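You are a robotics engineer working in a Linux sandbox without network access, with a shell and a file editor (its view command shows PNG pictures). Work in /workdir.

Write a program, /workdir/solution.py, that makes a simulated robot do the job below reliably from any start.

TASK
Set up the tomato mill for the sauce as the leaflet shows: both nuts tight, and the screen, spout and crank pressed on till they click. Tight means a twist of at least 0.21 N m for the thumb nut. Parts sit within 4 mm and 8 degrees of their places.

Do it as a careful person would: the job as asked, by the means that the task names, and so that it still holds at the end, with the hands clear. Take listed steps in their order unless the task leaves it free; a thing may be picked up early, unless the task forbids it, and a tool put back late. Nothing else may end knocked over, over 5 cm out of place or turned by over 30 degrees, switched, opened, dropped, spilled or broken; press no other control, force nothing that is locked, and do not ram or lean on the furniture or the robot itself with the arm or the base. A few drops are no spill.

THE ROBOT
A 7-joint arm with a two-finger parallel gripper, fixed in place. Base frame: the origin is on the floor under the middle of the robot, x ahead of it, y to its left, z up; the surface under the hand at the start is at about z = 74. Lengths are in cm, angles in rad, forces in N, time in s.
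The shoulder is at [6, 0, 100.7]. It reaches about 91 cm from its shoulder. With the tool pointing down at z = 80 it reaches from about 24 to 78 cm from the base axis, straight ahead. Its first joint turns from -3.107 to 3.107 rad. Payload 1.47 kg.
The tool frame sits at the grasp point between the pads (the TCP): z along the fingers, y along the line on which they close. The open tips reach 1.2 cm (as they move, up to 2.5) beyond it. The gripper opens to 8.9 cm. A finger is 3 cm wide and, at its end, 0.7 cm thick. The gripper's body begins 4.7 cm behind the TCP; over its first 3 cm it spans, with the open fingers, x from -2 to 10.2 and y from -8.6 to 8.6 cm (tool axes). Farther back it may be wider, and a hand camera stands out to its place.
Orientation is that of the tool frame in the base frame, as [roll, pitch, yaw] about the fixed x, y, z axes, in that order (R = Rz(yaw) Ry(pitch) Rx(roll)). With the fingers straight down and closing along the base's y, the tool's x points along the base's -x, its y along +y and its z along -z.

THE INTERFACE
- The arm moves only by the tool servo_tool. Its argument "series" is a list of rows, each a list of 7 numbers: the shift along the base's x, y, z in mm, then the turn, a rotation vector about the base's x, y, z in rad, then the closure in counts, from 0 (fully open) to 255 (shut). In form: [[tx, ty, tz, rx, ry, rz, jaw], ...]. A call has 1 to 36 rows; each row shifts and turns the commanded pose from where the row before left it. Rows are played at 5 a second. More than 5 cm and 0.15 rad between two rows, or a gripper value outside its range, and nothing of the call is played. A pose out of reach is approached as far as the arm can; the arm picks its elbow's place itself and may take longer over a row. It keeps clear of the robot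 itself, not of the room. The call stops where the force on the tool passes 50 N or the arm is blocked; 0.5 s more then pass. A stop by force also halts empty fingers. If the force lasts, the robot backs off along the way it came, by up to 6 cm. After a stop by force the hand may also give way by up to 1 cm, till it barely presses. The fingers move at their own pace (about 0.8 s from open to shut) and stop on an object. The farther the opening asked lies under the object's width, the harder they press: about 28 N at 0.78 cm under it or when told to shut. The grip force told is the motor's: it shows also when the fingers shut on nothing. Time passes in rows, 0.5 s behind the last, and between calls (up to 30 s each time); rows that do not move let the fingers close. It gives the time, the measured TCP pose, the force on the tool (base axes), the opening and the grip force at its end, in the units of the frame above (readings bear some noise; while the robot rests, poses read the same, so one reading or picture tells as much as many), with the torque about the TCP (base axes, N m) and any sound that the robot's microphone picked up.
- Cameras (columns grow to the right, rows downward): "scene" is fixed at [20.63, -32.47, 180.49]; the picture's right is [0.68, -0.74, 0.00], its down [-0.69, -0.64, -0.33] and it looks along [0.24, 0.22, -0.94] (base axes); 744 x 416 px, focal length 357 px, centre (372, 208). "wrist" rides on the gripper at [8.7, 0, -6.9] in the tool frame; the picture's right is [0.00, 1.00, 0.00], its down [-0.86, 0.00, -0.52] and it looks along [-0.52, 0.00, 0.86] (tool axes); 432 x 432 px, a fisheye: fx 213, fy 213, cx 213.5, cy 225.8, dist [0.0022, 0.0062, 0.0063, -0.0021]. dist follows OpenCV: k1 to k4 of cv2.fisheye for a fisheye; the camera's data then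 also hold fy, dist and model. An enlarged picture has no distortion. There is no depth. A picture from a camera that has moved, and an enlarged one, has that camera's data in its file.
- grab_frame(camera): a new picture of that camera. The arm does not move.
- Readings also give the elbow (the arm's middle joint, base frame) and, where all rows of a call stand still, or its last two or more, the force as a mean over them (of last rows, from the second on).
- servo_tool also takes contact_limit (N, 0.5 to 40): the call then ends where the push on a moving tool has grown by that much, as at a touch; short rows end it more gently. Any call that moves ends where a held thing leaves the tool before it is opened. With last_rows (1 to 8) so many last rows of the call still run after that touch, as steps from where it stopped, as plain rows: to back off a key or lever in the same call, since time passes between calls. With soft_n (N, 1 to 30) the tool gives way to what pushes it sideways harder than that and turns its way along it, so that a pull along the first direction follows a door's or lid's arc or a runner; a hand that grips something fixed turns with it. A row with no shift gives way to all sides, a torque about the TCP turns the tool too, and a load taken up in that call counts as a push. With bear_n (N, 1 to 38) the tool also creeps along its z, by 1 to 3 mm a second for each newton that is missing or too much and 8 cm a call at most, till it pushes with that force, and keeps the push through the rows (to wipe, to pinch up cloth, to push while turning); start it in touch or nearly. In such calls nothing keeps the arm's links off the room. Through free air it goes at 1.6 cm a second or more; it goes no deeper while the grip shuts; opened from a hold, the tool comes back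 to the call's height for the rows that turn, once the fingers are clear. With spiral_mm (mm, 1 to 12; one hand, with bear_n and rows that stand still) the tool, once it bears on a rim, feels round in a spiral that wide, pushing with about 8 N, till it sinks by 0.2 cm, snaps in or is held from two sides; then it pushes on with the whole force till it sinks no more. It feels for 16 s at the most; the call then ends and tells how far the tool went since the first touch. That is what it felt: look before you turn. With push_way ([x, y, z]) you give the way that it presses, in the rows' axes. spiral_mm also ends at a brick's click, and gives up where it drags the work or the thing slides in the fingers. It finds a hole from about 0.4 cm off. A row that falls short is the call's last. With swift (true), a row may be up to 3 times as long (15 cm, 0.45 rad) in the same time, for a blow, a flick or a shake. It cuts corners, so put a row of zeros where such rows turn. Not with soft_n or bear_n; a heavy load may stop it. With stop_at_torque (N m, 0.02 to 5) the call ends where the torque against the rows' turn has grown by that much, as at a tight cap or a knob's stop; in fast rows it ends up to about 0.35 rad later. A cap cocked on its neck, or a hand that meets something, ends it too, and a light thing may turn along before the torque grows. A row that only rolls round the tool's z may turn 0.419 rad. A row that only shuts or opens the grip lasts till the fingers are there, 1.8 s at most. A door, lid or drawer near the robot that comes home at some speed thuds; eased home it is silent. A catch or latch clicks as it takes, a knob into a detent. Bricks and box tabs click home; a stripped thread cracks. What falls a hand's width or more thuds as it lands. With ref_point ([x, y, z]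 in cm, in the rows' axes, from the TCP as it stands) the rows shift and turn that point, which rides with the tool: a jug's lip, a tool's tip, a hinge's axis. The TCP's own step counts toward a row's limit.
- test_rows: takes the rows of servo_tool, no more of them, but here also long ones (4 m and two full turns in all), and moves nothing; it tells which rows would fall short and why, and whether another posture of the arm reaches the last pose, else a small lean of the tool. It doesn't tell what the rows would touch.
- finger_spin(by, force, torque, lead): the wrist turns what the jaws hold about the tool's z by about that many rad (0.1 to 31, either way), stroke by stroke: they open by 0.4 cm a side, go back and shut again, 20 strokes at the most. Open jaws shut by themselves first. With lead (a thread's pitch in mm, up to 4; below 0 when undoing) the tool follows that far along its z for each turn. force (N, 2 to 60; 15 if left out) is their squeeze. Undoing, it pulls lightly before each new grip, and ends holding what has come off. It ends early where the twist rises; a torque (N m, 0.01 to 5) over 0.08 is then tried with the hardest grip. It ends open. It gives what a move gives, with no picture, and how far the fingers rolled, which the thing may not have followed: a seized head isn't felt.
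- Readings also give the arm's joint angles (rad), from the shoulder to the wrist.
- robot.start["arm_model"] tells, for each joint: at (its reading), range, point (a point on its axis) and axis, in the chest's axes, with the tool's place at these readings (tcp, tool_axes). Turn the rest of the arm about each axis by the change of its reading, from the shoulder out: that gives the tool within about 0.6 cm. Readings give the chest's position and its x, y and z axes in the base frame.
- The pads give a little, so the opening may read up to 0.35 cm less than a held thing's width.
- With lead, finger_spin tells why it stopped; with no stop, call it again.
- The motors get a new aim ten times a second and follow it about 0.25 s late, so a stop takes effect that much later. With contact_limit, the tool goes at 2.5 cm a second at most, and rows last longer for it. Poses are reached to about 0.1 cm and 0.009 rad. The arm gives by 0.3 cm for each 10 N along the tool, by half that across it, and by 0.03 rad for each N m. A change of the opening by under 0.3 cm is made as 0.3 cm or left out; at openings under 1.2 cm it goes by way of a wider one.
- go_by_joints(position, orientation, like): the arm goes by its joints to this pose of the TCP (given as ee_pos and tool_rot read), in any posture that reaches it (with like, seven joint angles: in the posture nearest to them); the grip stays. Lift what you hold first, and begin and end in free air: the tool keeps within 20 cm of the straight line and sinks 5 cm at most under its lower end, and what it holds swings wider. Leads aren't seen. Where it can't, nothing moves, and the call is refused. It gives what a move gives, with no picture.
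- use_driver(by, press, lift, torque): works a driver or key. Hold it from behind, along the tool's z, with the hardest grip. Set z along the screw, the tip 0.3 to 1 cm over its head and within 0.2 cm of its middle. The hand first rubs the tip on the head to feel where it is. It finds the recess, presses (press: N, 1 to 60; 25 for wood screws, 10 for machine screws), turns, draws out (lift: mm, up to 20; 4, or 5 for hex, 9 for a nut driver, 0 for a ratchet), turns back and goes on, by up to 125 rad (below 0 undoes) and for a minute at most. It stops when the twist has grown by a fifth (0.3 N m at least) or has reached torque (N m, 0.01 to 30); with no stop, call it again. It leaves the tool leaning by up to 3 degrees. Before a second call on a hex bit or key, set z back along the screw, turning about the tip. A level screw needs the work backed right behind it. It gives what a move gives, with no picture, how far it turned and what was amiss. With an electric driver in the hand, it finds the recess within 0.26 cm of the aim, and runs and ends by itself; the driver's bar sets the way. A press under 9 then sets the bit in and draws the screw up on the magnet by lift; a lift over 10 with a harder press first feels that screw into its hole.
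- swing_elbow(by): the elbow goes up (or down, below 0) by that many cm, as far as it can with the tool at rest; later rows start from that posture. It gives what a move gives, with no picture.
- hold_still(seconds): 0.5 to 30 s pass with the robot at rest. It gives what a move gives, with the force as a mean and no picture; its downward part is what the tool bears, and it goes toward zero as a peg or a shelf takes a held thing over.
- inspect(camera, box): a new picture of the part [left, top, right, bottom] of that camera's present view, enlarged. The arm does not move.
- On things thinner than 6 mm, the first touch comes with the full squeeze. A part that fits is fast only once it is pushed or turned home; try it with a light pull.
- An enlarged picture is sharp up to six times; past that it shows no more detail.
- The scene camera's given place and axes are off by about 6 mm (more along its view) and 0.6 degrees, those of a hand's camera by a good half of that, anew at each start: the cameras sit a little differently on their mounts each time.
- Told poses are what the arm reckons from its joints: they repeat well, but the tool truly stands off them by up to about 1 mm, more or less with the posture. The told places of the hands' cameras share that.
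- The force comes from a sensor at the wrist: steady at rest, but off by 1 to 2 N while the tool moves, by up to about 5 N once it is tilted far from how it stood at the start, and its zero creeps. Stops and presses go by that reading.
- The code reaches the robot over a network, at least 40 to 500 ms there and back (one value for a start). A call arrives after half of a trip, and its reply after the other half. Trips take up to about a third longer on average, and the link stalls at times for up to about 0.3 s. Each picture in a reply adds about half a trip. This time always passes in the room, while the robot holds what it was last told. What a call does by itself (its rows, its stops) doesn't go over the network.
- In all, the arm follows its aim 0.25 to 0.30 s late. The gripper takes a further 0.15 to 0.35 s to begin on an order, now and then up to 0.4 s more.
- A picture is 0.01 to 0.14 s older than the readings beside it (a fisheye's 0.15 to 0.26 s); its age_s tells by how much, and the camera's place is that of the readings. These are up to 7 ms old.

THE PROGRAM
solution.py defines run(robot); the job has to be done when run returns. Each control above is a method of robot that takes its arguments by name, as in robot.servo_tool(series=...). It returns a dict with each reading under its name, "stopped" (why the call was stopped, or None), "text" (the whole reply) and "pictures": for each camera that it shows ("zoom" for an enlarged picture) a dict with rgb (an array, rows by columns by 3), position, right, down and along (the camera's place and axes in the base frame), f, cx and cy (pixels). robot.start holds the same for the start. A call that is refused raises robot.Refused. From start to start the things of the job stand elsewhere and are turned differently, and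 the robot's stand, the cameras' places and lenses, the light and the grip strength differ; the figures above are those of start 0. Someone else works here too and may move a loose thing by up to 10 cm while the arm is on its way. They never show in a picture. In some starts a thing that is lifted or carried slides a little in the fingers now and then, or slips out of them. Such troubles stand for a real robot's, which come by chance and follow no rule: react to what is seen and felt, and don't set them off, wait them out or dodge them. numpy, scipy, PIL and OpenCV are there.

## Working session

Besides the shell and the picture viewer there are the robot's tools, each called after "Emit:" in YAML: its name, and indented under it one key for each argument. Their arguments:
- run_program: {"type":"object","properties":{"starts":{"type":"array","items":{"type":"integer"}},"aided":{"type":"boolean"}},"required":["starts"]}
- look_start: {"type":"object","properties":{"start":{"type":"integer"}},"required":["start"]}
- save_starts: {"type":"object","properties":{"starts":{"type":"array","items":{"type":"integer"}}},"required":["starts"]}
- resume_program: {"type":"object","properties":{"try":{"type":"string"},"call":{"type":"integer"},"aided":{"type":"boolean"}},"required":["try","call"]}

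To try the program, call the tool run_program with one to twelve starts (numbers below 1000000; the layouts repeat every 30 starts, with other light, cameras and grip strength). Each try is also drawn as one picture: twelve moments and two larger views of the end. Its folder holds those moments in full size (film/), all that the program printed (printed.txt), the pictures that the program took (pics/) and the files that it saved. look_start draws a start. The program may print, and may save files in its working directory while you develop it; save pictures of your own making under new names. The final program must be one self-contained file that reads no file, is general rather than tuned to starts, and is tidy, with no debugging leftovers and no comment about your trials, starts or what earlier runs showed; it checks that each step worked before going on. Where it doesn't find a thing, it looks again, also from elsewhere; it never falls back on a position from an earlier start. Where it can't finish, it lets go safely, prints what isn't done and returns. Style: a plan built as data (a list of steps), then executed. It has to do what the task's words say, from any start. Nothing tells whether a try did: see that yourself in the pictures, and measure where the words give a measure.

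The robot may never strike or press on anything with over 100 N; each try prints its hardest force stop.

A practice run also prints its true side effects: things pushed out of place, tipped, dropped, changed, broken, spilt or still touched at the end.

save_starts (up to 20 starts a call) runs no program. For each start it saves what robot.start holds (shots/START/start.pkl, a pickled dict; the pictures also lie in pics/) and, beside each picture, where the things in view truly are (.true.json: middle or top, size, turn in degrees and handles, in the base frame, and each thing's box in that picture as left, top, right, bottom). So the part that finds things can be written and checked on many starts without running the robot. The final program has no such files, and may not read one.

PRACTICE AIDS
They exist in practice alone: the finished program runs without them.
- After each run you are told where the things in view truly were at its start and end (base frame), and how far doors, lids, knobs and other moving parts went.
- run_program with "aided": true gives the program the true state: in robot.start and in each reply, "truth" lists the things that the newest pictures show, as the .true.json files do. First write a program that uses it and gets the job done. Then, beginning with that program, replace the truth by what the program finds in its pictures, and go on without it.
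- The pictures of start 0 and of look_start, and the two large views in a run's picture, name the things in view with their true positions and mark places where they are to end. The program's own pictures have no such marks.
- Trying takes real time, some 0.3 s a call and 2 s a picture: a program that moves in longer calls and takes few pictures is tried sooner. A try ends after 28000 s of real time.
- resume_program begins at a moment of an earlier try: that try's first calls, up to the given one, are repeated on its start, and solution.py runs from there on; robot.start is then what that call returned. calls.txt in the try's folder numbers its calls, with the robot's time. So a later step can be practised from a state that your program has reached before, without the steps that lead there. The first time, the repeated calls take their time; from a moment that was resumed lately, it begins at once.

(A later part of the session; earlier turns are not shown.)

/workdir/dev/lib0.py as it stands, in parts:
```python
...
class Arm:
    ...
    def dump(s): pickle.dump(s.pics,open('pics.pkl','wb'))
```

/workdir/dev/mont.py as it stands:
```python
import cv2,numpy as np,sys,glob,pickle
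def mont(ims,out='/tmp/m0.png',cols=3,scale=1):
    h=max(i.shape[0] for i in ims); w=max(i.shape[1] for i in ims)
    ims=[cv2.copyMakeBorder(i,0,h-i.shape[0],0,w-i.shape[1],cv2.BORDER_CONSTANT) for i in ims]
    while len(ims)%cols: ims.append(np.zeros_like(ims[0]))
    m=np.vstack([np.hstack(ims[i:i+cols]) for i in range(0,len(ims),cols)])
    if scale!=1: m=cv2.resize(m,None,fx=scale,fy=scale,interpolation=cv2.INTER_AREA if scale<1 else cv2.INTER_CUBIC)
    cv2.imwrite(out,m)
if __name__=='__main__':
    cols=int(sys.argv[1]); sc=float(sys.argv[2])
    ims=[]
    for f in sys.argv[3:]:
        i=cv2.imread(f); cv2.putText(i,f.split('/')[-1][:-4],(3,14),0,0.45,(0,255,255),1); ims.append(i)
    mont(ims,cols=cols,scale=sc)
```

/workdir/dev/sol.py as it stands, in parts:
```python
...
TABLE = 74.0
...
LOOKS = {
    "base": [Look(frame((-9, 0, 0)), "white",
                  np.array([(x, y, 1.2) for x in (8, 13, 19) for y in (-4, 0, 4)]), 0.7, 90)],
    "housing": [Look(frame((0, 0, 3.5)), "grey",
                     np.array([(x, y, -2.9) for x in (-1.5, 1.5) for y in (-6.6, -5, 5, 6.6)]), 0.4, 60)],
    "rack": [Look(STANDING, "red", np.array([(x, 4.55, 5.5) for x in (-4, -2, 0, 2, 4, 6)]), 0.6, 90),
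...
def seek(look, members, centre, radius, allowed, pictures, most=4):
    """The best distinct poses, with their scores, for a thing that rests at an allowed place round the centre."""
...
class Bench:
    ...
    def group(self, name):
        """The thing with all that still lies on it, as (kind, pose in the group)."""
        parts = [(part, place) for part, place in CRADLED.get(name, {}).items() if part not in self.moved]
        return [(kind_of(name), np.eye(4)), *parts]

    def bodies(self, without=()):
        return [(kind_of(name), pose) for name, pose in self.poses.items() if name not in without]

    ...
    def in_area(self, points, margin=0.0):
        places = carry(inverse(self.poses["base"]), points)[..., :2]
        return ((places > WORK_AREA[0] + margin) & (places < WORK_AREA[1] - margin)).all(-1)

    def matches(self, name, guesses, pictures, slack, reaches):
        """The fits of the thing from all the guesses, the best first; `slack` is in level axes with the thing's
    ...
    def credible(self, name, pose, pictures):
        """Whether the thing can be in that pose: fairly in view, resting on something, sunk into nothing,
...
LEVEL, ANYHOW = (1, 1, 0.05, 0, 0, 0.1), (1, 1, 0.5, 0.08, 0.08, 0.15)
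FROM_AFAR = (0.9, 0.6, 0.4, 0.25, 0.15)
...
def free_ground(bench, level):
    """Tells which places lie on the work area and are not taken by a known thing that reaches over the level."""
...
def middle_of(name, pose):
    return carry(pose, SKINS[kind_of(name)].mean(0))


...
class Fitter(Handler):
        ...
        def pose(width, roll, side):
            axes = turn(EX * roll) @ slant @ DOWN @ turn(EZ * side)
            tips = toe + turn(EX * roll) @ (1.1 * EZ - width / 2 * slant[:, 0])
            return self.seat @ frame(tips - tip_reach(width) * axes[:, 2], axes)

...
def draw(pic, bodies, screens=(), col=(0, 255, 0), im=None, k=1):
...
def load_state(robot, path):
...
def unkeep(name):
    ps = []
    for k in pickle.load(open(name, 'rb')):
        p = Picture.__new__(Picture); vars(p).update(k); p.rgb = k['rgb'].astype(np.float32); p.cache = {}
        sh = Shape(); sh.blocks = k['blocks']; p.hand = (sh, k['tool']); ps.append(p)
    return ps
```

View /tmp/m0.png

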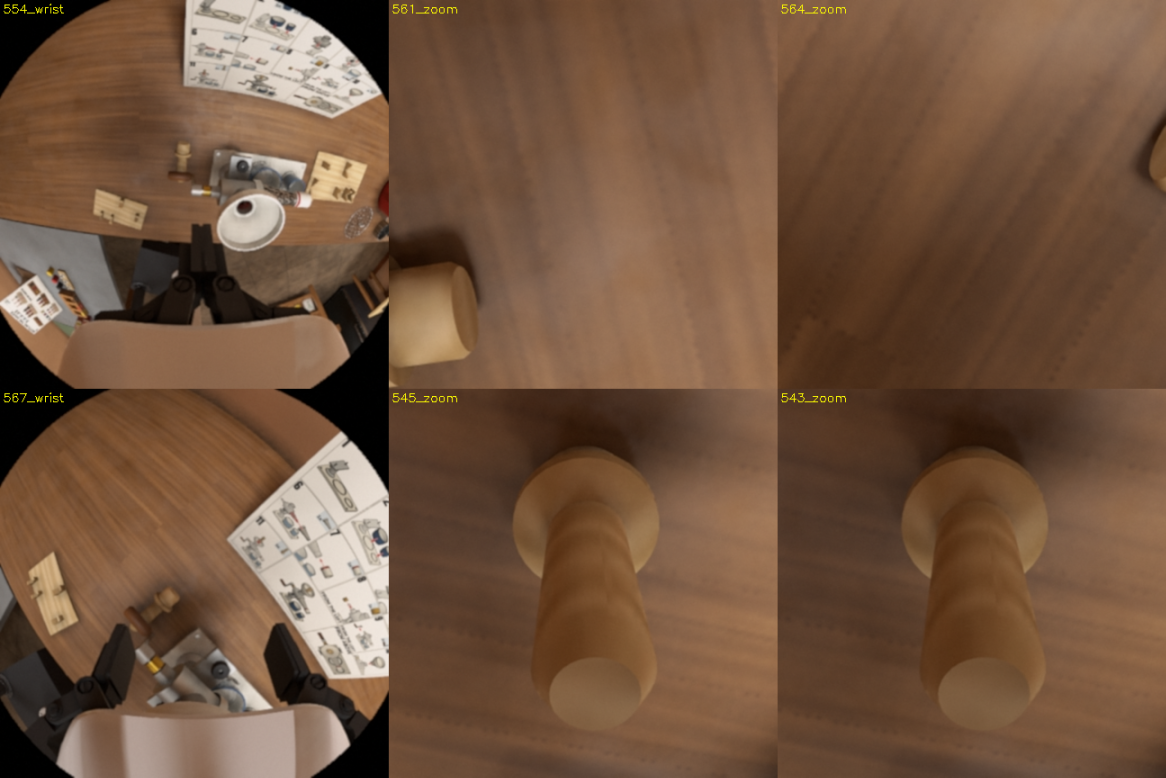

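```bash
cd /workdir/dev; cat src/5_bench.py; cat src/7_grip.py; cat /tmp/why.py; sed -n 1,142p src/9_dbg.py | grep -n "def \|class "
```

```text
# ---------------------------------------------------------------- the bench

DOWN = np.diag([1.0, -1.0, -1.0])
OVER_LOOSE_THINGS = TABLE + 13
LONGEST_SWING, EASY_ELBOW = np.array([1.2] * 6 + [3.0]), 2.6
DETOURS = [(-2, 0), (-4, 0), (-7, 0), (0, 5), (0, -5), (3, 0), (-4, 9), (-4, -9),
           (-10, 0), (6, 0), (2, 12), (2, -12), (-14, 0)]


def kind_of(name):
    return name.split()[-1]


class Bench:
    """Knows where the things are and takes the hand about among them."""

    def __init__(self, robot):
        self.arm = Arm(robot)
        self.camera = Camera(self.arm)
        self.poses, self.mill, self.moved, self.bumps = {}, {"base"}, set(), []
        self.held, self.in_hand, self.held_width = None, None, 0.0

    @property
    def holding(self):
        return bool(self.held) and not self.arm.slipped and self.arm.width > 0.5 * self.held_width

    def holder_of(self, name):
        """The holder on which the part still lies, or None."""
        return next((holder for holder, parts in CRADLED.items() if name in parts and name not in self.moved), None)

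    @property
    def loose(self):
        """The parts that stand on the bare table."""
        return [name for name in self.poses
                if name not in (*self.mill, *CRADLED, "leaflet", self.held) and not self.holder_of(name)]

    def group(self, name):
        """The thing with all that still lies on it, as (kind, pose in the group)."""
        parts = [(part, place) for part, place in CRADLED.get(name, {}).items() if part not in self.moved]
        return [(kind_of(name), np.eye(4)), *parts]

    def bodies(self, without=()):
        return [(kind_of(name), pose) for name, pose in self.poses.items() if name not in without]

    def cloud(self, without=()):
        return np.vstack([np.empty((0, 3))] + [carry(pose, SKINS[kind]) for kind, pose in self.bodies(without)])

    def in_area(self, points, margin=0.0):
        places = carry(inverse(self.poses["base"]), points)[..., :2]
        return ((places > WORK_AREA[0] + margin) & (places < WORK_AREA[1] - margin)).all(-1)

    def matches(self, name, guesses, pictures, slack, reaches):
        """The fits of the thing from all the guesses, the best first; `slack` is in level axes with the thing's
        heading. The worm may have rolled any way."""
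        rolls = np.arange(6) * np.pi / 3 if name == "worm" else [0]
        slack = np.add(slack, (0, 0, 0, len(rolls) > 1, 0, 0))
        return sorted((fit(self.group(name), pose @ frame(axes=turn(EX * roll)), pictures, slack,
                           upright(*pose[:3, 3], heading(pose)), reaches, self.bodies([name]))
                       for pose, roll in product(guesses, rolls)), key=share_of, reverse=True)

    def credible(self, name, pose, pictures):
        """Whether the thing can be in that pose: fairly in view, resting on something, sunk into nothing,
        and not the double of another."""
        body = kind_of(name), pose
        points = carry(pose, SKINS[body[0]])
        seen, whole = (sum(len(picture.outline([body], 0.3, screens)[0]) for picture in pictures)
                       for screens in (self.bodies([name]), ()))
        gaps, height = cKDTree(self.cloud([name])).query(points)[0], points[:, 2].min() - TABLE
        sunk = any(SHAPES[kind].encloses(carry(inverse(other), points), 0.3).mean() > 0.1
                   for kind, other in self.bodies([name]))
        return (seen > 0.3 * whole and min(height, gaps.min()) < 0.8 and height > -0.8 and not sunk
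                and np.mean(gaps < 0.3) < 0.7)

    def shuns(self, tool):
        """Whether the hand has twice met something on its way to much this pose."""
        return sum(apart(tool[:3, 3], bump[:3, 3]) < 3 and tool[:3, 2] @ bump[:3, 2] > 0.94 for bump in self.bumps) > 1

    def hides(self, point, tool):
        """Whether the mill hides the point from the camera with the tool in that pose."""
        eye = (tool @ self.camera.mount)[:3, 3]
        backs = ((SHAPES[kind_of(name)], inverse(self.poses[name])) for name in self.mill if name != "base")
        return any(shape.hides(carry(back, [point]), carry(back, eye), 0.3)[0] for shape, back in backs)

    def azimuth(self, point):
        out = point - self.arm.chain.shoulder
        return np.arctan2(out[1], out[0])

    def load(self):
        """Points on the fingertips and on what they hold, in the tool frame."""
        tips = np.array([(0, 0, tip_reach(self.arm.width))])
        return np.vstack([tips, carry(self.in_hand, SKINS[kind_of(self.held)][::5])]) if self.held else tips

    def open_up(self, least, tools=()):
        """Opens the fingers, for a freer view, as far as there is room here and in those poses."""
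        cloud = self.cloud()
        widths = (width for width in (WIDEST, 7.0, 5.0)
                  if width > least and all(hand_room(tool, width, cloud) > 1.2 for tool in (self.arm.tool, *tools)))
        self.arm.jaws(next(widths, least))

    def raised(self, tool, level):
        """Poses over this one with all of the load above the level, the plainest first."""
        sideways, leaning = turn(EZ * self.azimuth(tool[:3, 3])), bool(tool[2, 2] > -0.98)
        for righting in (0.0, 0.6)[:1 + leaning]:
            pose = frame(tool[:3, 3], turn(righting * cross(tool[:3, 2], -EZ)) @ tool[:3, :3])
            rise = max(0.0, level - carry(pose, self.load())[:, 2].min())
            slant = rise * tool[:3, 2] * (1, 1, 0) / min(tool[2, 2], -0.7)
            for shift in [np.zeros(3)] + [slant] * leaning + [sideways @ (x, y, 0) for x, y in DETOURS]:
                yield shifted(pose, shift + rise * EZ)

    def route(self, goal, posture):
        """Postures that lead to the goal, over raised waypoints where the direct way is not clear."""
        arm, cloud, load = self.arm, self.cloud([self.held]), self.load()
        tree = cKDTree(cloud)

        def room(tool):
            return min(hand_room(tool, arm.width, cloud),
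                       tree.query(carry(tool, load), distance_upper_bound=3)[0].min())

        ends, end_rooms = np.array([arm.tool[:3, 3], goal[:3, 3]]), np.array([room(arm.tool), room(goal)])

        def clear(first, last, care):
            for joints in np.linspace(first, last, int(abs(last - first).max() / 0.06) + 4)[1:-1]:
                tool = arm.chain.forward(joints)[0]
                off = tool[:3, 3] - ends
                floor = OVER_LOOSE_THINGS - 4 + 2 * care - 2 * max(0.0, 8 - np.hypot(*off.T[:2]).min())
                wanted = min(2.0, *(0.8 * end_rooms + 0.15 * np.linalg.norm(off, axis=1)))
                if carry(tool, load)[:, 2].min() < floor or room(tool) < min(wanted, care * wanted):
                    return False
            return True

        def way_out(tool, joints, level, care):
            if carry(tool, load)[:, 2].min() > level - 0.3:
                return joints
            others = (arm.chain.solve(pose, joints) for pose in self.raised(tool, level))
            others = sorted((other for other in others if other is not None and abs(other[6] - joints[6]) < 1.5),
                            key=lambda other: other[3] > max(joints[3], EASY_ELBOW))
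            return next((other for other in others if clear(joints, other, care)), None)

        for care, level in product((1.0, 0.4), (0, *(OVER_LOOSE_THINGS + np.arange(1, 32, 5)))):
            first, last = way_out(arm.tool, arm.joints, level, care), way_out(goal, posture, level, care)
            if first is not None and last is not None and clear(first, last, care):
                DBGROUTE.append((care, level))  #DBG
                return [first, last, posture]
        raise NoWay("there is no clear way for the hand")

    def travel(self, goal, posture):
        arm = self.arm
        route = [arm.joints, *self.route(goal, posture)]
        stops = [joints for first, last in zip(route, route[1:]) if last is not first
                 for joints in np.linspace(first, last, int((abs(last - first) / LONGEST_SWING).max()) + 2)[1:]]
        for joints in stops:
            if not arm.swing(goal if joints is stops[-1] else arm.chain.forward(joints)[0], joints):
                why = arm.reply["stopped"]
                raise (NoWay if "robot's body" in why else Trouble)(f"the arm was stopped on its way: {why}")

    def vantage(self, point, distance, yaw, tilt=0.0):
        """The tool pose from which the camera, on the side `yaw` of the hand, looks at the point.
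        With a tilt of 0 the tool is upright, with 0.54 the camera looks straight down."""
        axes = turn(EZ * yaw) @ turn(EY * -tilt) @ DOWN
        mount = self.camera.mount
        return frame(point - axes @ (mount[:3, 3] + distance * mount[:3, 2]), axes)

    def visit(self, tools):
        """Goes to the first of the poses that is in reach and in free air; tells whether there was one."""
        cloud = self.cloud([self.held])
        for tool in tools:
            postures = self.arm.chain.follow([tool])
            if postures and hand_room(tool, self.arm.width, cloud) > 2.5:
                with suppress(NoWay):
                    self.travel(tool, postures[0])
                    self.arm.rest()
                    return True
        return False
# ---------------------------------------------------------------- choosing grips

@dataclass(eq=False)
class Grip:
    """The tool's pose in the part's frame, the width held, the opening to come with, and how much it is shunned."""
    tool: np.ndarray
    width: float
    opening: float
    cost: float


def grips(point, width, depths, spare=1.6, pitches=(0,), rolls=(0,), yaw=0.0, cost=0.0, back_cost=0.0):
    """Grips from above that close along the part's y, with the tips `depth` past the point.
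    The camera is on the side of +x, or, at `back_cost`, on the other."""
    found = []
    for depth, pitch, roll, back in product(depths, pitches, rolls, (0, 1)):
        axes = turn(EZ * yaw) @ turn(EX * roll) @ turn(EY * pitch) @ DOWN @ turn(EZ * np.pi * back)
        tool = frame(np.add(point, (depth - tip_reach(width)) * axes[:, 2]), axes)
        found.append(Grip(tool, width, min(width + spare, WIDEST),
                          cost + back * back_cost + 2 * abs(depth - depths[0]) + 3 * abs(pitch)))
    return found


LEANS, ACROSS = (0, 0.2, -0.2, 0.4, -0.4), np.pi / 2
# The grips that are far from upright serve to take a toppled part to a free place and to set it right.
GRIPS = {
    "bowl": grips((0, 4.21, 4.96), 0.58, (2.0,), 2.4, LEANS[:3]),
    "cup": [*grips((0, 0, 4.96), 5.6, (2.2,), 1.8, LEANS[:3]), *grips((0, 2.4, 4.96), 0.8, (2.0,), 1.6, cost=2),
            *grips((0, 0, 3.5), 5.6, (1.0,), 1.8, (0.65, 0.8, 0.95, ACROSS)),
            *grips((0, 0, 2.2), 5.6, (0.8,), 1.8, (2.2, 2.35, 2.5, np.pi))],
    "housing": grips(ORIGIN, 5.8, (0.9,), 1.8, LEANS[:3], (0, 0.15, -0.15)),
    "nut": [*grips((0, 0, 2), 2.6, (1.65, 1.1), 1.8, LEANS), *grips((0, 0, 1.3), 2.6, (0.1,), 1.8, (0.8, 0.9)),
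            *grips((0, 0, 1.3), 2.6, (0.35,), 1.4, (1.25, ACROSS, 1.9, np.pi)),
            *grips((0, 0, 0.3), 2.6, (0.62,), 1.8, (2.25, 2.35)), *grips((0, 0, 0.3), 2.6, (0.9,), 1.4, (2.75,))],
    "worm": [grip for x, pitches in ((3.9, LEANS[:3]), (4.4, (-0.2, -0.3, -0.4)), (5.0, (-0.3, -0.4)))
             for grip in grips((x, 0, 0), 4.66, (0.9, 0.6), 1.4, pitches, back_cost=2)],
    "screen": grips((1.6, 0, 0), 6.8, (1.0, 0.7), 1.6, LEANS[:3], back_cost=2),
    "spout": [*(grip for x in (2.1, 2.6) for grip in grips((x, 0, 0), 3.6, (0.7, 0.45, 0.2), 1.4, LEANS, back_cost=2)),
              *grips((2.1, 0, 0), 3.6, (0.6,), 1.4, (0.8, -0.8, ACROSS, -ACROSS)),
              *grips((2.1, 0, 0), 4.2, (0.4, -0.3), 1.4, yaw=ACROSS, cost=8)],
    "bush": [*grips((-0.8, 0, 0), 2.2, (0.42,), 1.4, yaw=np.pi, back_cost=2),
             *grips((-0.45, 0, -1.2), 2.2, (0.0,), 1.4, (-0.8,)), *grips((-0.72, 0, -0.26), 2.2, (0.0,), 1.4, (-0.5,)),
             *grips(ORIGIN, 2.2, (0.4,), 1.4, (-ACROSS,)), *grips(ORIGIN, 1.5, (0.6, 0), 1.4, yaw=ACROSS, cost=8)],
    "crank": [*(grip for lean, down, depths in ((1.05, 3.5, (0.7, 0.1)), (0.92, 3.8, (0.7, 0)), (0.79, 4.15, (0.7, -0.1)),
                                                (1.56, 3.8, (0.5,)), (1.8, 3.8, (0.3,)))
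                for grip in grips((-1.58, 0, -down), 0.44, depths, 1.2, (-lean, lean), yaw=ACROSS, cost=-3 * lean)),
              *grips((-1, 0, 0), 2.0, (0.5,), 1.2, (-ACROSS, ACROSS), yaw=ACROSS),
              *grips((-1, 0, 0), 2.0, (0.0,), 1.2, (-0.79, 0.79), yaw=ACROSS),
              *grips((-4.2, 0, -7), 2.2, (0.4,), 1.4, rolls=(-1.2, 1.2, -ACROSS, ACROSS), cost=4)],
    "hopper": [*grips((0, 5.72, 7.4), 0.56, (1.6,), 1.8, (*LEANS[:3], 0.45, -0.45, 0.8, -0.8)),
               *grips(ORIGIN, 4.0, (0.6,), 1.6, (2.2, 2.3, 2.4)), *grips(ORIGIN, 4.0, (1.4,), 1.6, (np.pi,))],
    "pusher": [*grips((0, 0, 10.8), 2.38, (2.8,), 2.0, LEANS[:3]),
               *grips((0, 0, 8.5), 2.38, (0.3,), 2.0, (0.85, 1.0)), *grips((0, 0, 6), 2.38, (0.5,), 1.6, (ACROSS,))],
}
SPINS = {"bowl": EZ, "cup": EZ, "nut": EZ, "hopper": EZ, "pusher": EZ,
         "worm": EX, "screen": EX, "spout": EX, "bush": EX}


@dataclass
class Stance:
    """A tool pose at work, the poses that lead to it, the first of them first, and the postures for those."""
    path: list
    postures: list
    cost: float


def lean_of(tool):
    return np.arccos(np.clip(-tool[2, 2], -1, 1))


def backed(tool, distance):
    return shifted(tool, -distance * tool[:3, 2])


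def rolled(tool, angle):
    return tool @ upright(0, 0, 0, angle)


def spins_of(kind, pose, under):
    """The poses that serve as well as this one; a lying part keeps its side `under` roughly down."""
    if kind not in SPINS:
        return [pose]
    axis, down = SPINS[kind], -pose[2, :3]
    if abs(axis @ down) > 0.5:
        angles = np.arange(24) * np.pi / 12
    else:
        angles = np.arctan2(axis @ cross(under, down), cross(axis, under) @ cross(axis, down)) + np.arange(-6, 7) * 0.1
    return [pose @ frame(axes=turn(axis * angle)) for angle in angles]


def best_stance(bench, paths, width, cloud, most=np.inf, drawback=lambda path: 0.0, graze=0.0):
    """Of the tool paths, the one with the best mix of upright hand, room and easy posture.
    The hand may lack room by `graze`."""
    best = Stance([], [], most)
    options = [(4 * lean_of(path[-1]) ** 2 + drawback(path), path) for path in paths]
    for cost, path in sorted(options, key=lambda item: item[0]):
        if cost >= best.cost or lean_of(path[-1]) > 1.1:
            break
        near = cloud[np.linalg.norm(cloud - path[-1][:3, 3], axis=1) < 32]
        room = min(hand_room(tool, width, near, 2.0) for tool in path[::-1]) + graze
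        cost += 0.5 / max(room, 0.01) - 0.25
        postures = room > 0.08 and cost < best.cost and bench.arm.chain.follow([path[0], path[-1]])
        if postures:
            joints = postures[-1]
            cost += 0.5 * abs(joints[2]) + 0.05 * joints[6] ** 2 + 2 * max(0.0, 0.9 - joints[3])
            if cost < best.cost:
                best = Stance(path, postures, cost)
    return best if best.path else None


def approach(tool):
    """The way down to a grip, from where the part is seen well."""
    rise = (OVER_LOOSE_THINGS + 2 - tool[2, 3]) / max(-tool[2, 2], 0.75)
    return [backed(tool, distance) for distance in (rise if rise > 7 else 4.5, 4.0, 1.5, 0.0)]
import sys
exec(open('/workdir/dev/sol.py').read())
np.set_printoptions(precision=2, suppress=True, linewidth=200)
def why(path, name):
    b = load_state(None, path); h = Handler(b, STEPS[name]); pose = b.poses[name]
    print('##', path, name, pose[:3,3], 'up in part', pose[2,:3], 'lowest', carry(pose, SKINS[h.kind])[:,2].min()-TABLE, 'dist', apart(pose[:3,3], b.arm.chain.shoulder))
    cloud = np.vstack([b.cloud([name]), carry(pose, SKINS[h.kind])])
    for i, grip in enumerate(GRIPS[h.kind]):
        res = []
        for tool in h.tools_for(pose, inverse(grip.tool)):
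            if lean_of(tool) < 1.1:
                path_ = approach(tool)
                rooms = {n: min(hand_room(t, grip.opening, carry(p, SKINS[kind_of(n)]), 2.0) for t in path_) for n, p in b.poses.items() if apart(p[:3,3], pose[:3,3]) < 35}
                rooms['table'] = min(hand_room(t, grip.opening, np.empty((0,3)), 2.0) for t in path_) - 1e-6
                n = min(rooms, key=rooms.get)
                res.append((round(rooms[n],2), n, round(lean_of(tool),2), b.arm.chain.follow([path_[0], path_[-1]]) is not None))
        if res: print(i, max(res), [h.lays(inverse(grip.tool), grip.opening, l) for l in LOOKS[h.kind]])
    return b, h
if __name__ == '__main__':
    for a in sys.argv[1:]:
        r, s, n = a.split(':'); why(f'/workdir/runs/{r}/state_t{s}.pkl', n)
5:def twist_of(pose): return np.r_[pose[:3, 3], turn_of(pose[:3, :3])]
6:def log(*a):
10:class Spy:
11:    def __init__(s, robot, n=0):
13:    def __getattr__(s, name):
15:        def call(**k):
33:def quietly(f):
34:    def g(self, *a):
48:def pose_str(p): return f"{p[:3,3]} yaw {np.degrees(heading(p)):.1f}"
50:def draw(pic, bodies, screens=(), col=(0, 255, 0), im=None, k=1):
62:def fit(members, pose, pictures, slack, pivot=None, reaches=(0.3, 0.15, 0.08), screens=(), camera_slack=(0,)*6):
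67:def record(m, t, members, pose, pictures, slack, pivot, reaches, screens, camera_slack, note=''):
83:def save_state(b, tag):
93:def load_state(robot, path):
95:    def make(cls, d):
105:def finger_check(b):
113:def snap(b, tag, points=None):
117:def load_fit(path):
126:def truth_log(b, name, pose):
128:def _truth_log(b, name, pose):
135:def keep(pics, name):
137:def unkeep(name):
```

```bash
cd /workdir/dev; sed -n 60,142p src/9_dbg.py; cat mkk; sed -n 100,184p src/4_arm.py
```

```text
_fit = fit
NFIT = [0]
def fit(members, pose, pictures, slack, pivot=None, reaches=(0.3, 0.15, 0.08), screens=(), camera_slack=(0,)*6):
    t = time.time()
    m = _fit(members, pose, pictures, slack, pivot, reaches, screens, camera_slack)
    if QUIET: FITS.append(((members, pose, pictures, slack, pivot, reaches, screens, camera_slack), m)); return m
    return record(m, t, members, pose, pictures, slack, pivot, reaches, screens, camera_slack)
def record(m, t, members, pose, pictures, slack, pivot, reaches, screens, camera_slack, note=''):
    NFIT[0] += 1
    pv = frame(pose[:3, 3]) if pivot is None else pivot
    d = twist_of(inverse(pv) @ m.pose @ inverse(pose) @ pv)
    log(f' fit{NFIT[0]}', '+'.join(k for k, _ in members), f'share {m.share:.2f}', pose_str(m.pose), 'moved', d[:3], np.degrees(d[3:]), ('fix ' + str(twist_of(m.fix).round(4).tolist())) if any(camera_slack) else '', note or f'{time.time()-t:.1f}s')
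    os.makedirs('fits', exist_ok=True)
    ims = []
    for p in pictures[:4]:
        im = draw(p.taken_from(p.pose @ m.fix), [(k, m.pose @ pl) for k, pl in members], screens)
        cv2.putText(im, f'{NFIT[0]} {members[0][0]} {m.share:.2f}', (3, 14), 0, .5, (0, 255, 255), 1); ims.append(im)
    pk = [dict({k: v for k, v in vars(p).items() if k not in ('rgb', 'cache', 'hand')}, jpg=cv2.imencode('.jpg', p.rgb.astype(np.uint8), [1, 97, cv2.IMWRITE_JPEG_SAMPLING_FACTOR, cv2.IMWRITE_JPEG_SAMPLING_FACTOR_444])[1], blocks=p.hand[0].blocks, tool=p.hand[1]) for p in pictures]
    pickle.dump(dict(members=members, pose=pose, pictures=pk, slack=slack, pivot=pivot, reaches=reaches, screens=screens, camera_slack=camera_slack, out=m.pose, share=m.share, fix=m.fix), open(f'fits/{NFIT[0]:03d}.pkl', 'wb'))
    if ims: cv2.imwrite(f'fits/{NFIT[0]:03d}.jpg', np.hstack(ims), [1, 88])
    return m
QUIET = False

def save_state(b, tag):
    r = b.arm.robot; b.arm.robot = None; cache = b.camera.lens.cache; b.camera.lens.cache = {}; rep = b.arm.reply
    b.arm.reply = {k: v for k, v in rep.items() if k not in ('pictures', 'truth')}
    lens = {k: v for k, v in vars(b.camera.lens).items() if k not in ('hand',)}
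    st = dict(n=r.n, bench={k: v for k, v in vars(b).items() if k not in ('arm', 'camera')}, arm={k: v for k, v in vars(b.arm).items() if k != 'chain'},
              chain=vars(b.arm.chain), cam={k: v for k, v in vars(b.camera).items() if k not in ('arm', 'lens')}, lens=lens)
    pickle.dump(st, open(f'state_{tag}.pkl', 'wb'))
    b.arm.robot = r; b.arm.reply = rep
    log(f'== state {tag} at call {r.n}')

def load_state(robot, path):
    st = pickle.load(open(path, 'rb'))
    def make(cls, d):
        o = cls.__new__(cls); vars(o).update(d); return o
    b = make(Bench, st['bench']); b.arm = make(Arm, st['arm']); b.arm.chain = make(Chain, st['chain'])
    b.camera = make(Camera, st['cam']); b.camera.arm = b.arm; b.camera.lens = make(Picture, st['lens'])
    if not isinstance(b.arm.clicks, list): b.arm.clicks = [True] * b.arm.clicks
    if hasattr(b, 'taken'): b.moved, b.mill, b.held_width = b.taken, set(b.mill), 2.0; del b.taken
    vars(b).setdefault('bumps', []); vars(b.arm).setdefault('slipped', False)
    b.arm.robot = Spy(robot, st['n']) if robot is not None else None
    return b

def finger_check(b):
    tip = tip_reach(0); sh = Shape()
    sh.bars = [(np.array([1.5, y, tip - 1.7]), np.array([1.5, y, tip - .2])) for y in (-.62, .62)] + [(np.array([1.5, -.6, tip - .1]), np.array([1.5, .6, tip - .1]))]
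    SHAPES['fingers'] = sh
    b.arm.jaws(0); b.arm.rest(); p = b.camera.zoom(carry(b.arm.tool, [(0, 0, 1.0)]), 2.5); tool = p.hand[1]; p.hand = (Shape(), tool)
    k = _fit([('fingers', np.eye(4))], tool, [p], (0, .4, .2, 0, 0, 0), tool, (.4, .3, .2, .1, .06, .04))
    log('FINGERS', (inverse(tool) @ k.pose)[1:3, 3], k.share); b.arm.jaws(WIDEST)

def snap(b, tag, points=None):
    p = b.camera.wide() if points is None else b.camera.zoom(points)
    cv2.imwrite(f'{tag}.jpg', np.hstack([draw(p, []), draw(p, [(k, q) for k, q in b.bodies([b.held]) if k != 'leaflet'] + ([(kind_of(b.held), b.arm.tool @ b.in_hand)] if b.held else []))]))

def load_fit(path):
    d = pickle.load(open(path, 'rb')); ps = []
    for k in d['pictures']:
        p = Picture.__new__(Picture); vars(p).update(k); p.rgb = cv2.imdecode(k['jpg'], 1).astype(np.float32); p.cache = {}
        sh = Shape(); sh.blocks = k['blocks']; p.hand = (sh, k['tool']); ps.append(p)
    d['pictures'] = ps
    return d

MIDS = {k: (v.min(0) + v.max(0)) / 2 for k, v in SKINS.items()}
def truth_log(b, name, pose):
    if not QUIET: _truth_log(b, name, pose)
def _truth_log(b, name, pose):
    k = kind_of(name); c = carry(pose, MIDS[k])
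    ts = [t for t in (b.arm.robot.truth or []) if k in t['name'] and 'rest' not in t['name']]
    if ts:
        t = min(ts, key=lambda t: np.linalg.norm(c - t['centre']))
        log('TRUTH', name, 'err', c - t['centre'], 'tilt', t['tilt'], 'c', t['centre'])

def keep(pics, name):
    pickle.dump([dict({k: v for k, v in vars(p).items() if k not in ('cache', 'hand', 'rgb')}, rgb=p.rgb.astype(np.uint8), blocks=p.hand[0].blocks, tool=p.hand[1]) for p in pics], open(name, 'wb'))
def unkeep(name):
    ps = []
    for k in pickle.load(open(name, 'rb')):
        p = Picture.__new__(Picture); vars(p).update(k); p.rgb = k['rgb'].astype(np.float32); p.cache = {}
        sh = Shape(); sh.blocks = k['blocks']; p.hand = (sh, k['tool']); ps.append(p)
    return ps
#!/bin/bash
# mkk "RUN:STATE:FIRST:LAST ..." [patch files]  -> one resume program for several moments
cd /workdir/dev; c=$1; shift
{ echo "CASES='''$c'''.split()"; cat "$@" /dev/null x5.py; cat <<'P'
_resume = run
def run(robot):
    global STATE, FIRST, LAST
    def path(c): return '/workdir/runs/%s/state_%s.pkl' % tuple(c.split(':')[:2])
    c = min(CASES, key=lambda c: np.linalg.norm(pickle.load(open(path(c), 'rb'))['arm']['joints'] - robot.start['joint angles']))
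    STATE, (FIRST, LAST) = path(c), map(int, c.split(':')[2:]); log('CASE', c); _resume(robot)
P
} > /tmp/xx.py; python3 build.py /tmp/xx.py
for k in $c; do IFS=: read r s f l <<< $k; echo $r $(grep "== state $s at" ../runs/$r/log.txt); done

    def play(self, rows, **limits):
        """Plays rows of (shift, turn) that all go one way; tells whether they ran to their end."""
        series = [[*map(float, 10 * row[:3]), *map(float, row[3:]), self.counts] for row in rows]
        self.note(self.robot.servo_tool(series=series, **limits))
        way = np.sum(rows, 0)
        if self.reply["stopped"] and "contact_limit" in limits:
            way = way * ((self.tool - self.aim)[:3, 3] @ way[:3]) / (way[:3] @ way[:3])
        self.aim = frame(self.aim[:3, 3] + way[:3], turn(way[3:]) @ self.aim[:3, :3])
        if set(limits) - {"contact_limit"} or (self.reply["stopped"] and not limits):
            self.aim = self.tool
        return not self.reply["stopped"]

    def line(self, goal, pace=2.0, **limits):
        """Goes straight to the goal, `pace` cm a row; tells whether it got there."""
        way = np.r_[goal[:3, 3] - self.aim[:3, 3], turn_of(goal[:3, :3] @ self.aim[:3, :3].T)]
        count = int(max(np.linalg.norm(way[:3]) / pace, np.linalg.norm(way[3:]) / 0.1)) + 1
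        return all(self.play([way / count] * min(36, count - done), **limits) for done in range(0, count, 36))

    def set_jaws(self, width):
        """The opening for the next rows."""
        self.counts = int(np.clip(round((WIDEST - width) / 0.035), 0, 255))

    def jaws(self, width):
        self.set_jaws(width)
        self.play([np.zeros(6)])

    def strokes(self, count, angle, opening, torque):
        """Opens, rolls back, shuts and rolls on, `count` times; tells whether the twist stayed under the limit."""
        series = []
        for width, rows, roll in ((opening, 3, -angle), (0, 4, angle)) * count:
            self.set_jaws(width)
            series += [[0.0] * 6 + [self.counts]]
            series += [[0, 0, 0, *map(float, self.aim[:3, 2] * roll / rows), self.counts]] * rows
        self.note(self.robot.servo_tool(series=series, stop_at_torque=torque))
        if self.reply["stopped"]:
            self.aim = self.tool
        return not self.reply["stopped"]

    def swing(self, goal, posture, short=False):
        """Goes by the joints, in short legs where that is refused; tells whether it got there."""
        axes = goal[:3, :3]
        angles = np.arctan2(axes[2, 1], axes[2, 2]), -np.arcsin(np.clip(axes[2, 0], -1, 1)), heading(goal)
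        try:
            self.note(self.robot.go_by_joints(position=goal[:3, 3].tolist(), orientation=list(map(float, angles)),
                                              like=posture.tolist()))
        except self.robot.Refused:
            if short:
                return self.line(goal)
            legs = np.linspace(self.joints, posture, int(abs(posture - self.joints).max() / 0.3) + 2)[1:-1]
            return (all(self.swing(self.chain.forward(leg)[0], leg, True) for leg in legs)
                    and self.swing(goal, posture, True))
        self.aim = self.tool if self.reply["stopped"] else goal
        return not self.reply["stopped"]

    def rest(self):
        self.note(self.robot.hold_still(seconds=0.5))


class Camera:
    """The camera on the hand. Its place is reckoned from the tool's, so that eye and hand share their errors."""

    def __init__(self, arm):
        self.arm, first = arm, arm.robot.start["pictures"]["wrist"]
        axes = squared([first["right"], first["down"], first["along"]])
        self.mount = inverse(arm.tool) @ frame(first["position"], axes)
        self.lens = self.developed(first)

    def developed(self, data):
        return Picture(data, self.arm.tool @ self.mount, (hand_shape(self.arm.width), self.arm.tool))

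    def wide(self):
        return self.developed(self.arm.listen(self.arm.robot.grab_frame(camera="wrist"))["pictures"]["wrist"])

    def zoom(self, points, margin=0.6):
        """A picture of the points and of `margin` cm round them, enlarged where that shows more."""
        view = self.lens.taken_from(self.arm.tool @ self.mount)
        pixels = np.clip(view.project(points), 0, view.size)
        low, high = pixels.min(0), pixels.max(0)
        half = max((high - low).max() / 2 + margin * view.scale(points.mean(0)), view.size[0] / 12)
        if half > 0.33 * view.size[0]:
            return self.wide()
        middle = np.clip((low + high) / 2, half, view.size - half)
        box = [int(v) for v in (*(middle - half), *(middle + half))]
        return self.developed(self.arm.listen(self.arm.robot.inspect(camera="wrist", box=box))["pictures"]["zoom"])
```

```bash
cd /workdir/dev; cat > /tmp/a125.py <<'E'
import sys, os
os.chdir('/tmp')
exec(open('/workdir/dev/sol.py').read())
np.set_printoptions(precision=2, suppress=True, linewidth=200)
R='/workdir/runs/067_start125/'
b = load_state(None, R+'state_r564.pkl'); pics = unkeep(R+'rummage564.pkl')
print({k: v[:3,3] for k,v in b.poses.items()})
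members=b.group('pusher'); place=np.array([59.5,17.6,77])
for nm, allowed in (('cur', free_ground(b, TABLE+1.8)), ('all', lambda p: b.in_area(p))):
  for look in LOOKS['pusher']:
    for s,p in seek(look, members, place, 14, allowed, pics[:1]):
        print(nm, round(s,2), middle_of('pusher',p), p[:3,2])
look=LOOKS['pusher'][1]
g=[p for s,p in seek(look, members, place, 14, lambda p: b.in_area(p), pics)]
ms=b.matches('pusher', g, pics, ANYHOW, FROM_AFAR)
for m in ms: print(m.share, m.pose[:3,3], m.pose[:3,2], b.credible('pusher', m.pose, pics))
ims=[draw(p, [('pusher', ms[0].pose)], b.bodies(['pusher'])) for p in pics]
cv2.imwrite('/tmp/m0.png', np.hstack([cv2.resize(i,(432,432)) for i in ims]))
pickle.dump(ms[0].pose, open('/tmp/p125.pkl','wb'))
E
python3 /tmp/a125.py 2>&1 | tail -40
```

```text
{'base': array([52.87,  4.74, 74.01]), 'leaflet': array([74.97,  3.5 , 74.  ]), 'hopper': array([52.91,  4.78, 90.28]), 'rack': array([ 65.71, -31.89,  73.95]), 'worm': array([52.07,  7.81, 86.48]), 'screen': array([53.64,  2.06, 86.56]), 'spout': array([56.57, -8.76, 86.59]), 'bowl': array([55.19, -3.65, 75.33]), 'cup': array([ 57.71, -12.92,  75.28]), 'rest': array([30.01, 31.37, 73.93]), 'crank': array([50.73, 12.65, 86.55]), 'bush': array([51.01, 11.55, 86.5 ]), 'housing': array([52.9 ,  4.73, 86.56]), 'far nut': array([58.51,  6.22, 83.7 ]), 'near nut': array([47.28,  3.19, 83.7 ])}
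cur 0.2 [56.2  18.43 78.57] [0. 0. 1.]
cur 0.13 [57.3  10.73 78.57] [0. 0. 1.]
cur 0.12 [58.4  18.7  78.57] [0. 0. 1.]
cur 0.11 [60.88  7.98 78.57] [0. 0. 1.]
cur 0.18 [64.61  5.   75.9 ] [ 0.97  0.21 -0.12]
cur 0.18 [60.77  9.25 75.9 ] [ 0.91  0.4  -0.12]
cur 0.17 [72.1   7.86 75.9 ] [-0.21  0.97 -0.12]
cur 0.17 [47.72 10.29 75.9 ] [-0.4   0.91 -0.12]
all 0.2 [56.2  18.43 78.57] [0. 0. 1.]
all 0.12 [58.4  18.7  78.57] [0. 0. 1.]
all 0.11 [60.88  6.05 78.57] [0. 0. 1.]
all 0.09 [58.12  9.9  78.57] [0. 0. 1.]
all 0.2 [52.03 17.52 75.9 ] [-0.94 -0.31 -0.12]
all 0.18 [48.71  7.65 75.9 ] [-0.4   0.91 -0.12]
all 0.18 [48.23  6.94 75.9 ] [ 0.91  0.4  -0.12]
all 0.18 [60.77  9.25 75.9 ] [ 0.91  0.4  -0.12]
0.6218578933084934 [56.67 18.95 76.46] [-0.97 -0.24 -0.11] True
0.3887142109294024 [41.45  5.7  75.64] [0.96 0.27 0.05] True
0.38017748477891034 [46.41  7.03 76.45] [ 0.95  0.24 -0.21] False
0.3702784579173895 [46.34 16.73 74.94] [0.97 0.18 0.14] False
```

View /tmp/m0.png

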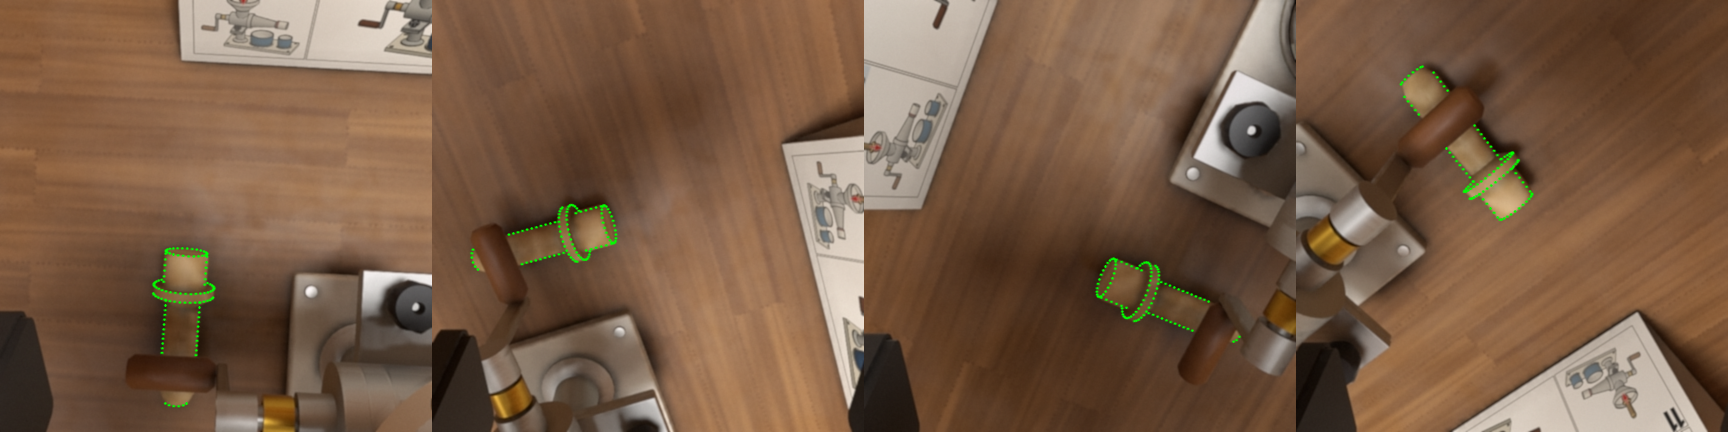

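```bash
cd /workdir/dev; F=../runs/067_start125/fits; python3 mont.py 2 0.9 $F/116.jpg $F/117.jpg $F/123.jpg $F/113.jpg; grep -h "CHECK pusher" ../runs/067*/log.txt ../runs/044*/log.txt | cut -c1-60
```

```text
CHECK pusher 0.482 [ 0.07 -0.05 -0.  ]
CHECK pusher 0.438 [ 0.07  0.02 -0.04]
CHECK pusher 0.482 [ 0.   -0.05 -0.06]
CHECK pusher 0.550 [0.04 0.02 0.01]
CHECK pusher 0.479 [ 0.05  0.03 -0.04]
CHECK pusher 0.478 [ 0.09 -0.04 -0.02]
CHECK pusher 0.486 [ 0.06 -0.01 -0.02]
CHECK pusher 0.535 [ 0.04 -0.01 -0.02]
CHECK pusher 0.486 [ 0.02  0.05 -0.03]
CHECK pusher 0.444 [ 0.03 -0.08 -0.03]
CHECK pusher 0.444 [ 0.01 -0.02 -0.02]
CHECK pusher 0.555 [ 0.04  0.03 -0.01]
CHECK pusher 0.437 [ 0.04  0.06 -0.03]
CHECK pusher 0.495 [ 0.07  0.01 -0.01]
CHECK pusher 0.441 [ 0.01 -0.02 -0.02]
CHECK pusher 0.436 [-0.02  0.04 -0.04]
CHECK pusher 0.525 [ 0.03  0.   -0.  ]
CHECK pusher 0.441 [ 0.05  0.07 -0.05]
CHECK pusher 0.434 [ 0.01 -0.02 -0.04]
CHECK pusher 0.459 [ 0.07 -0.03 -0.01]
CHECK pusher 0.538 [ 0.01  0.01 -0.02]
CHECK pusher 0.525 [ 0.   -0.02 -0.01]
```

View /tmp/m0.png

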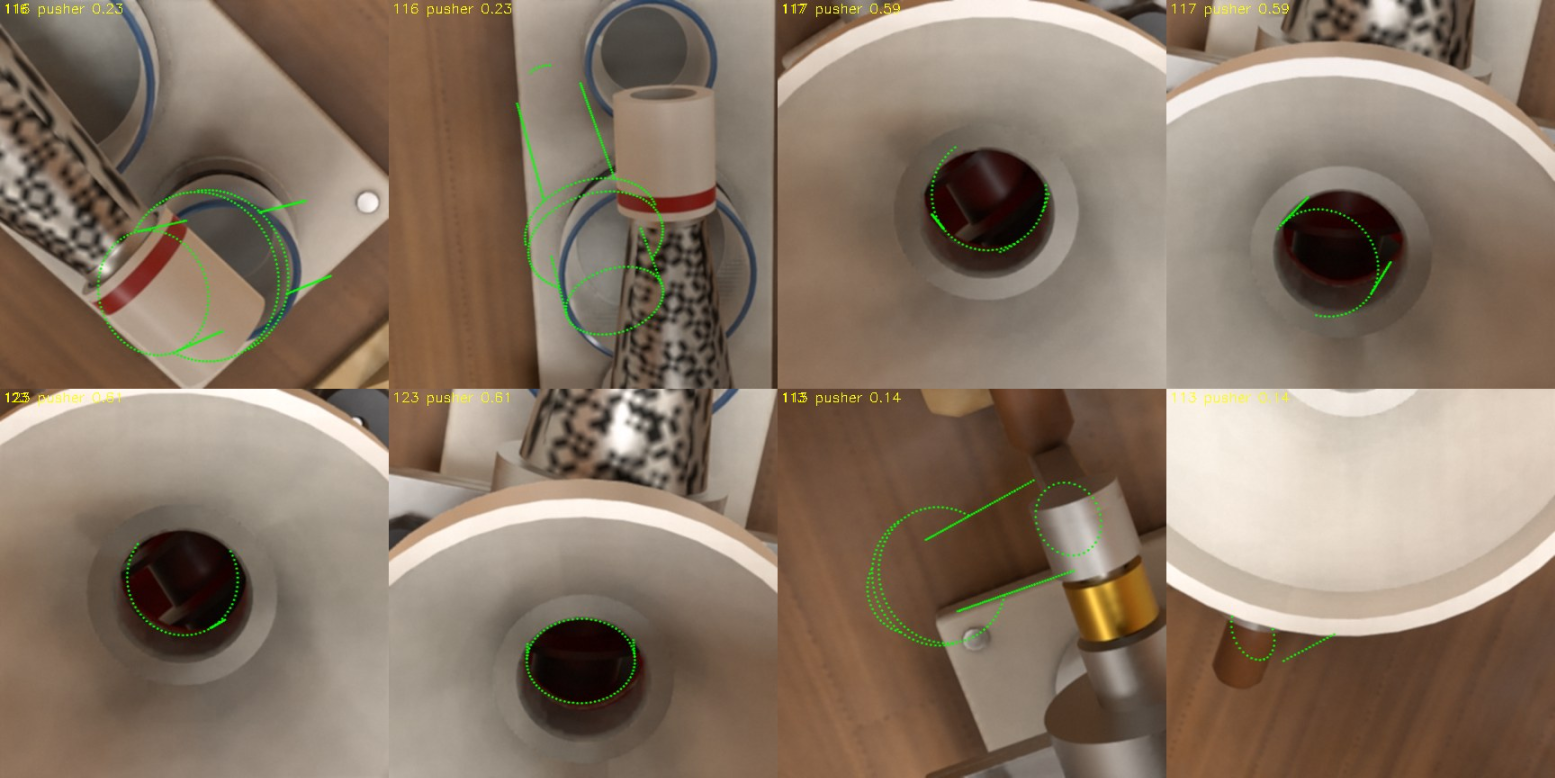

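```bash
cd /workdir/dev; grep -n "pusher" src/2_models.py; grep -n "def hides" -A32 src/1_geom.py; grep -n "def hand_room" -A22 src/*.py | cut -d- -f3- ; cat /tmp/ed.py; grep -n "SKINS" src/2_models.py
```

```text
83:    "pusher": Shape().lathe(ORIGIN, EZ, [
176:    def hides(self, points, eye, margin=0.0):
177-        """Which of the points this body hides from the eye."""
178-        far = np.linalg.norm(eye - points, axis=1)
179-        way = (eye - points) / far[:, None]
180-        hidden = np.zeros(len(points), bool)
181-        with np.errstate(divide="ignore", invalid="ignore"):
182-            for low, high in self.blocks:
183-                a, b = (low - margin - points) / way, (high + margin - points) / way
184-                enter, leave = np.minimum(a, b).max(1), np.maximum(a, b).min(1)
185-                hidden |= (leave - np.maximum(enter, 0) > 0.03) & (enter < far)
186-            for origin, axis, t0, r0, t1, r1 in self.cones:
187-                h, dh = (points - origin) @ axis, way @ axis
188-                p, d = points - origin - np.outer(h, axis), way - np.outer(dh, axis)
189-                if abs(t1 - t0) < 1e-6:
190-                    s = (t0 - h) / dh
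191-                    r = np.linalg.norm(p + s[:, None] * d, axis=1)
192-                    hidden |= (s > 0.03) & (s < far) & (r > min(r0, r1)) & (r < max(r0, r1) + margin)
193-                    continue
194-                slope = (r1 - r0) / (t1 - t0)
195-                r, dr = r0 + margin + slope * (h - t0), slope * dh
196-                a, b, c = (d * d).sum(1) - dr * dr, (p * d).sum(1) - r * dr, (p * p).sum(1) - r * r
197-                root = np.sqrt(b * b - a * c)
198-                for s in ((-b - root) / a, (root - b) / a):
199-                    t = h + s * dh
200-                    hidden |= (s > 0.03) & (s < far) & (t > min(t0, t1)) & (t < max(t0, t1))
201-        return hidden
src/2_models.py:135:def hand_room(tool, width, cloud, most=3.0, floor=TABLE):
    """The least distance from the hand and its camera to the points or the floor under them."""
    blocks = np.array(hand_shape(width).blocks + CAMERA_BLOCKS)
    middle, half = blocks.mean(1), (blocks[:, 1] - blocks[:, 0]) / 2
    room = (carry(tool, middle)[:, 2] - half @ abs(tool[2, :3])).min() - floor
    points = carry(inverse(tool), cloud)
    points = points[((points > blocks[:, 0].min(0) - most) & (points < blocks[:, 1].max(0) + most)).all(1)]
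    for m, h in zip(middle, half):
        out = abs(points - m) - h
        out = out[out.max(1) < most]
        if len(out):
            room = min(room, (np.linalg.norm(np.maximum(out, 0), axis=1) + np.minimum(out.max(1), 0)).min())
    return min(room, most)
def sub(f, pairs):
    p=f'/workdir/dev/src/{f}.py'; s=open(p).read()
    for a,b in pairs:
        assert s.count(a)==1,(f,a,s.count(a))
        s=s.replace(a,b)
    open(p,'w').write(s)
96:SKINS = {kind: shape.skin(1.0 if kind == "leaflet" else 0.4) for kind, shape in SHAPES.items()}
```

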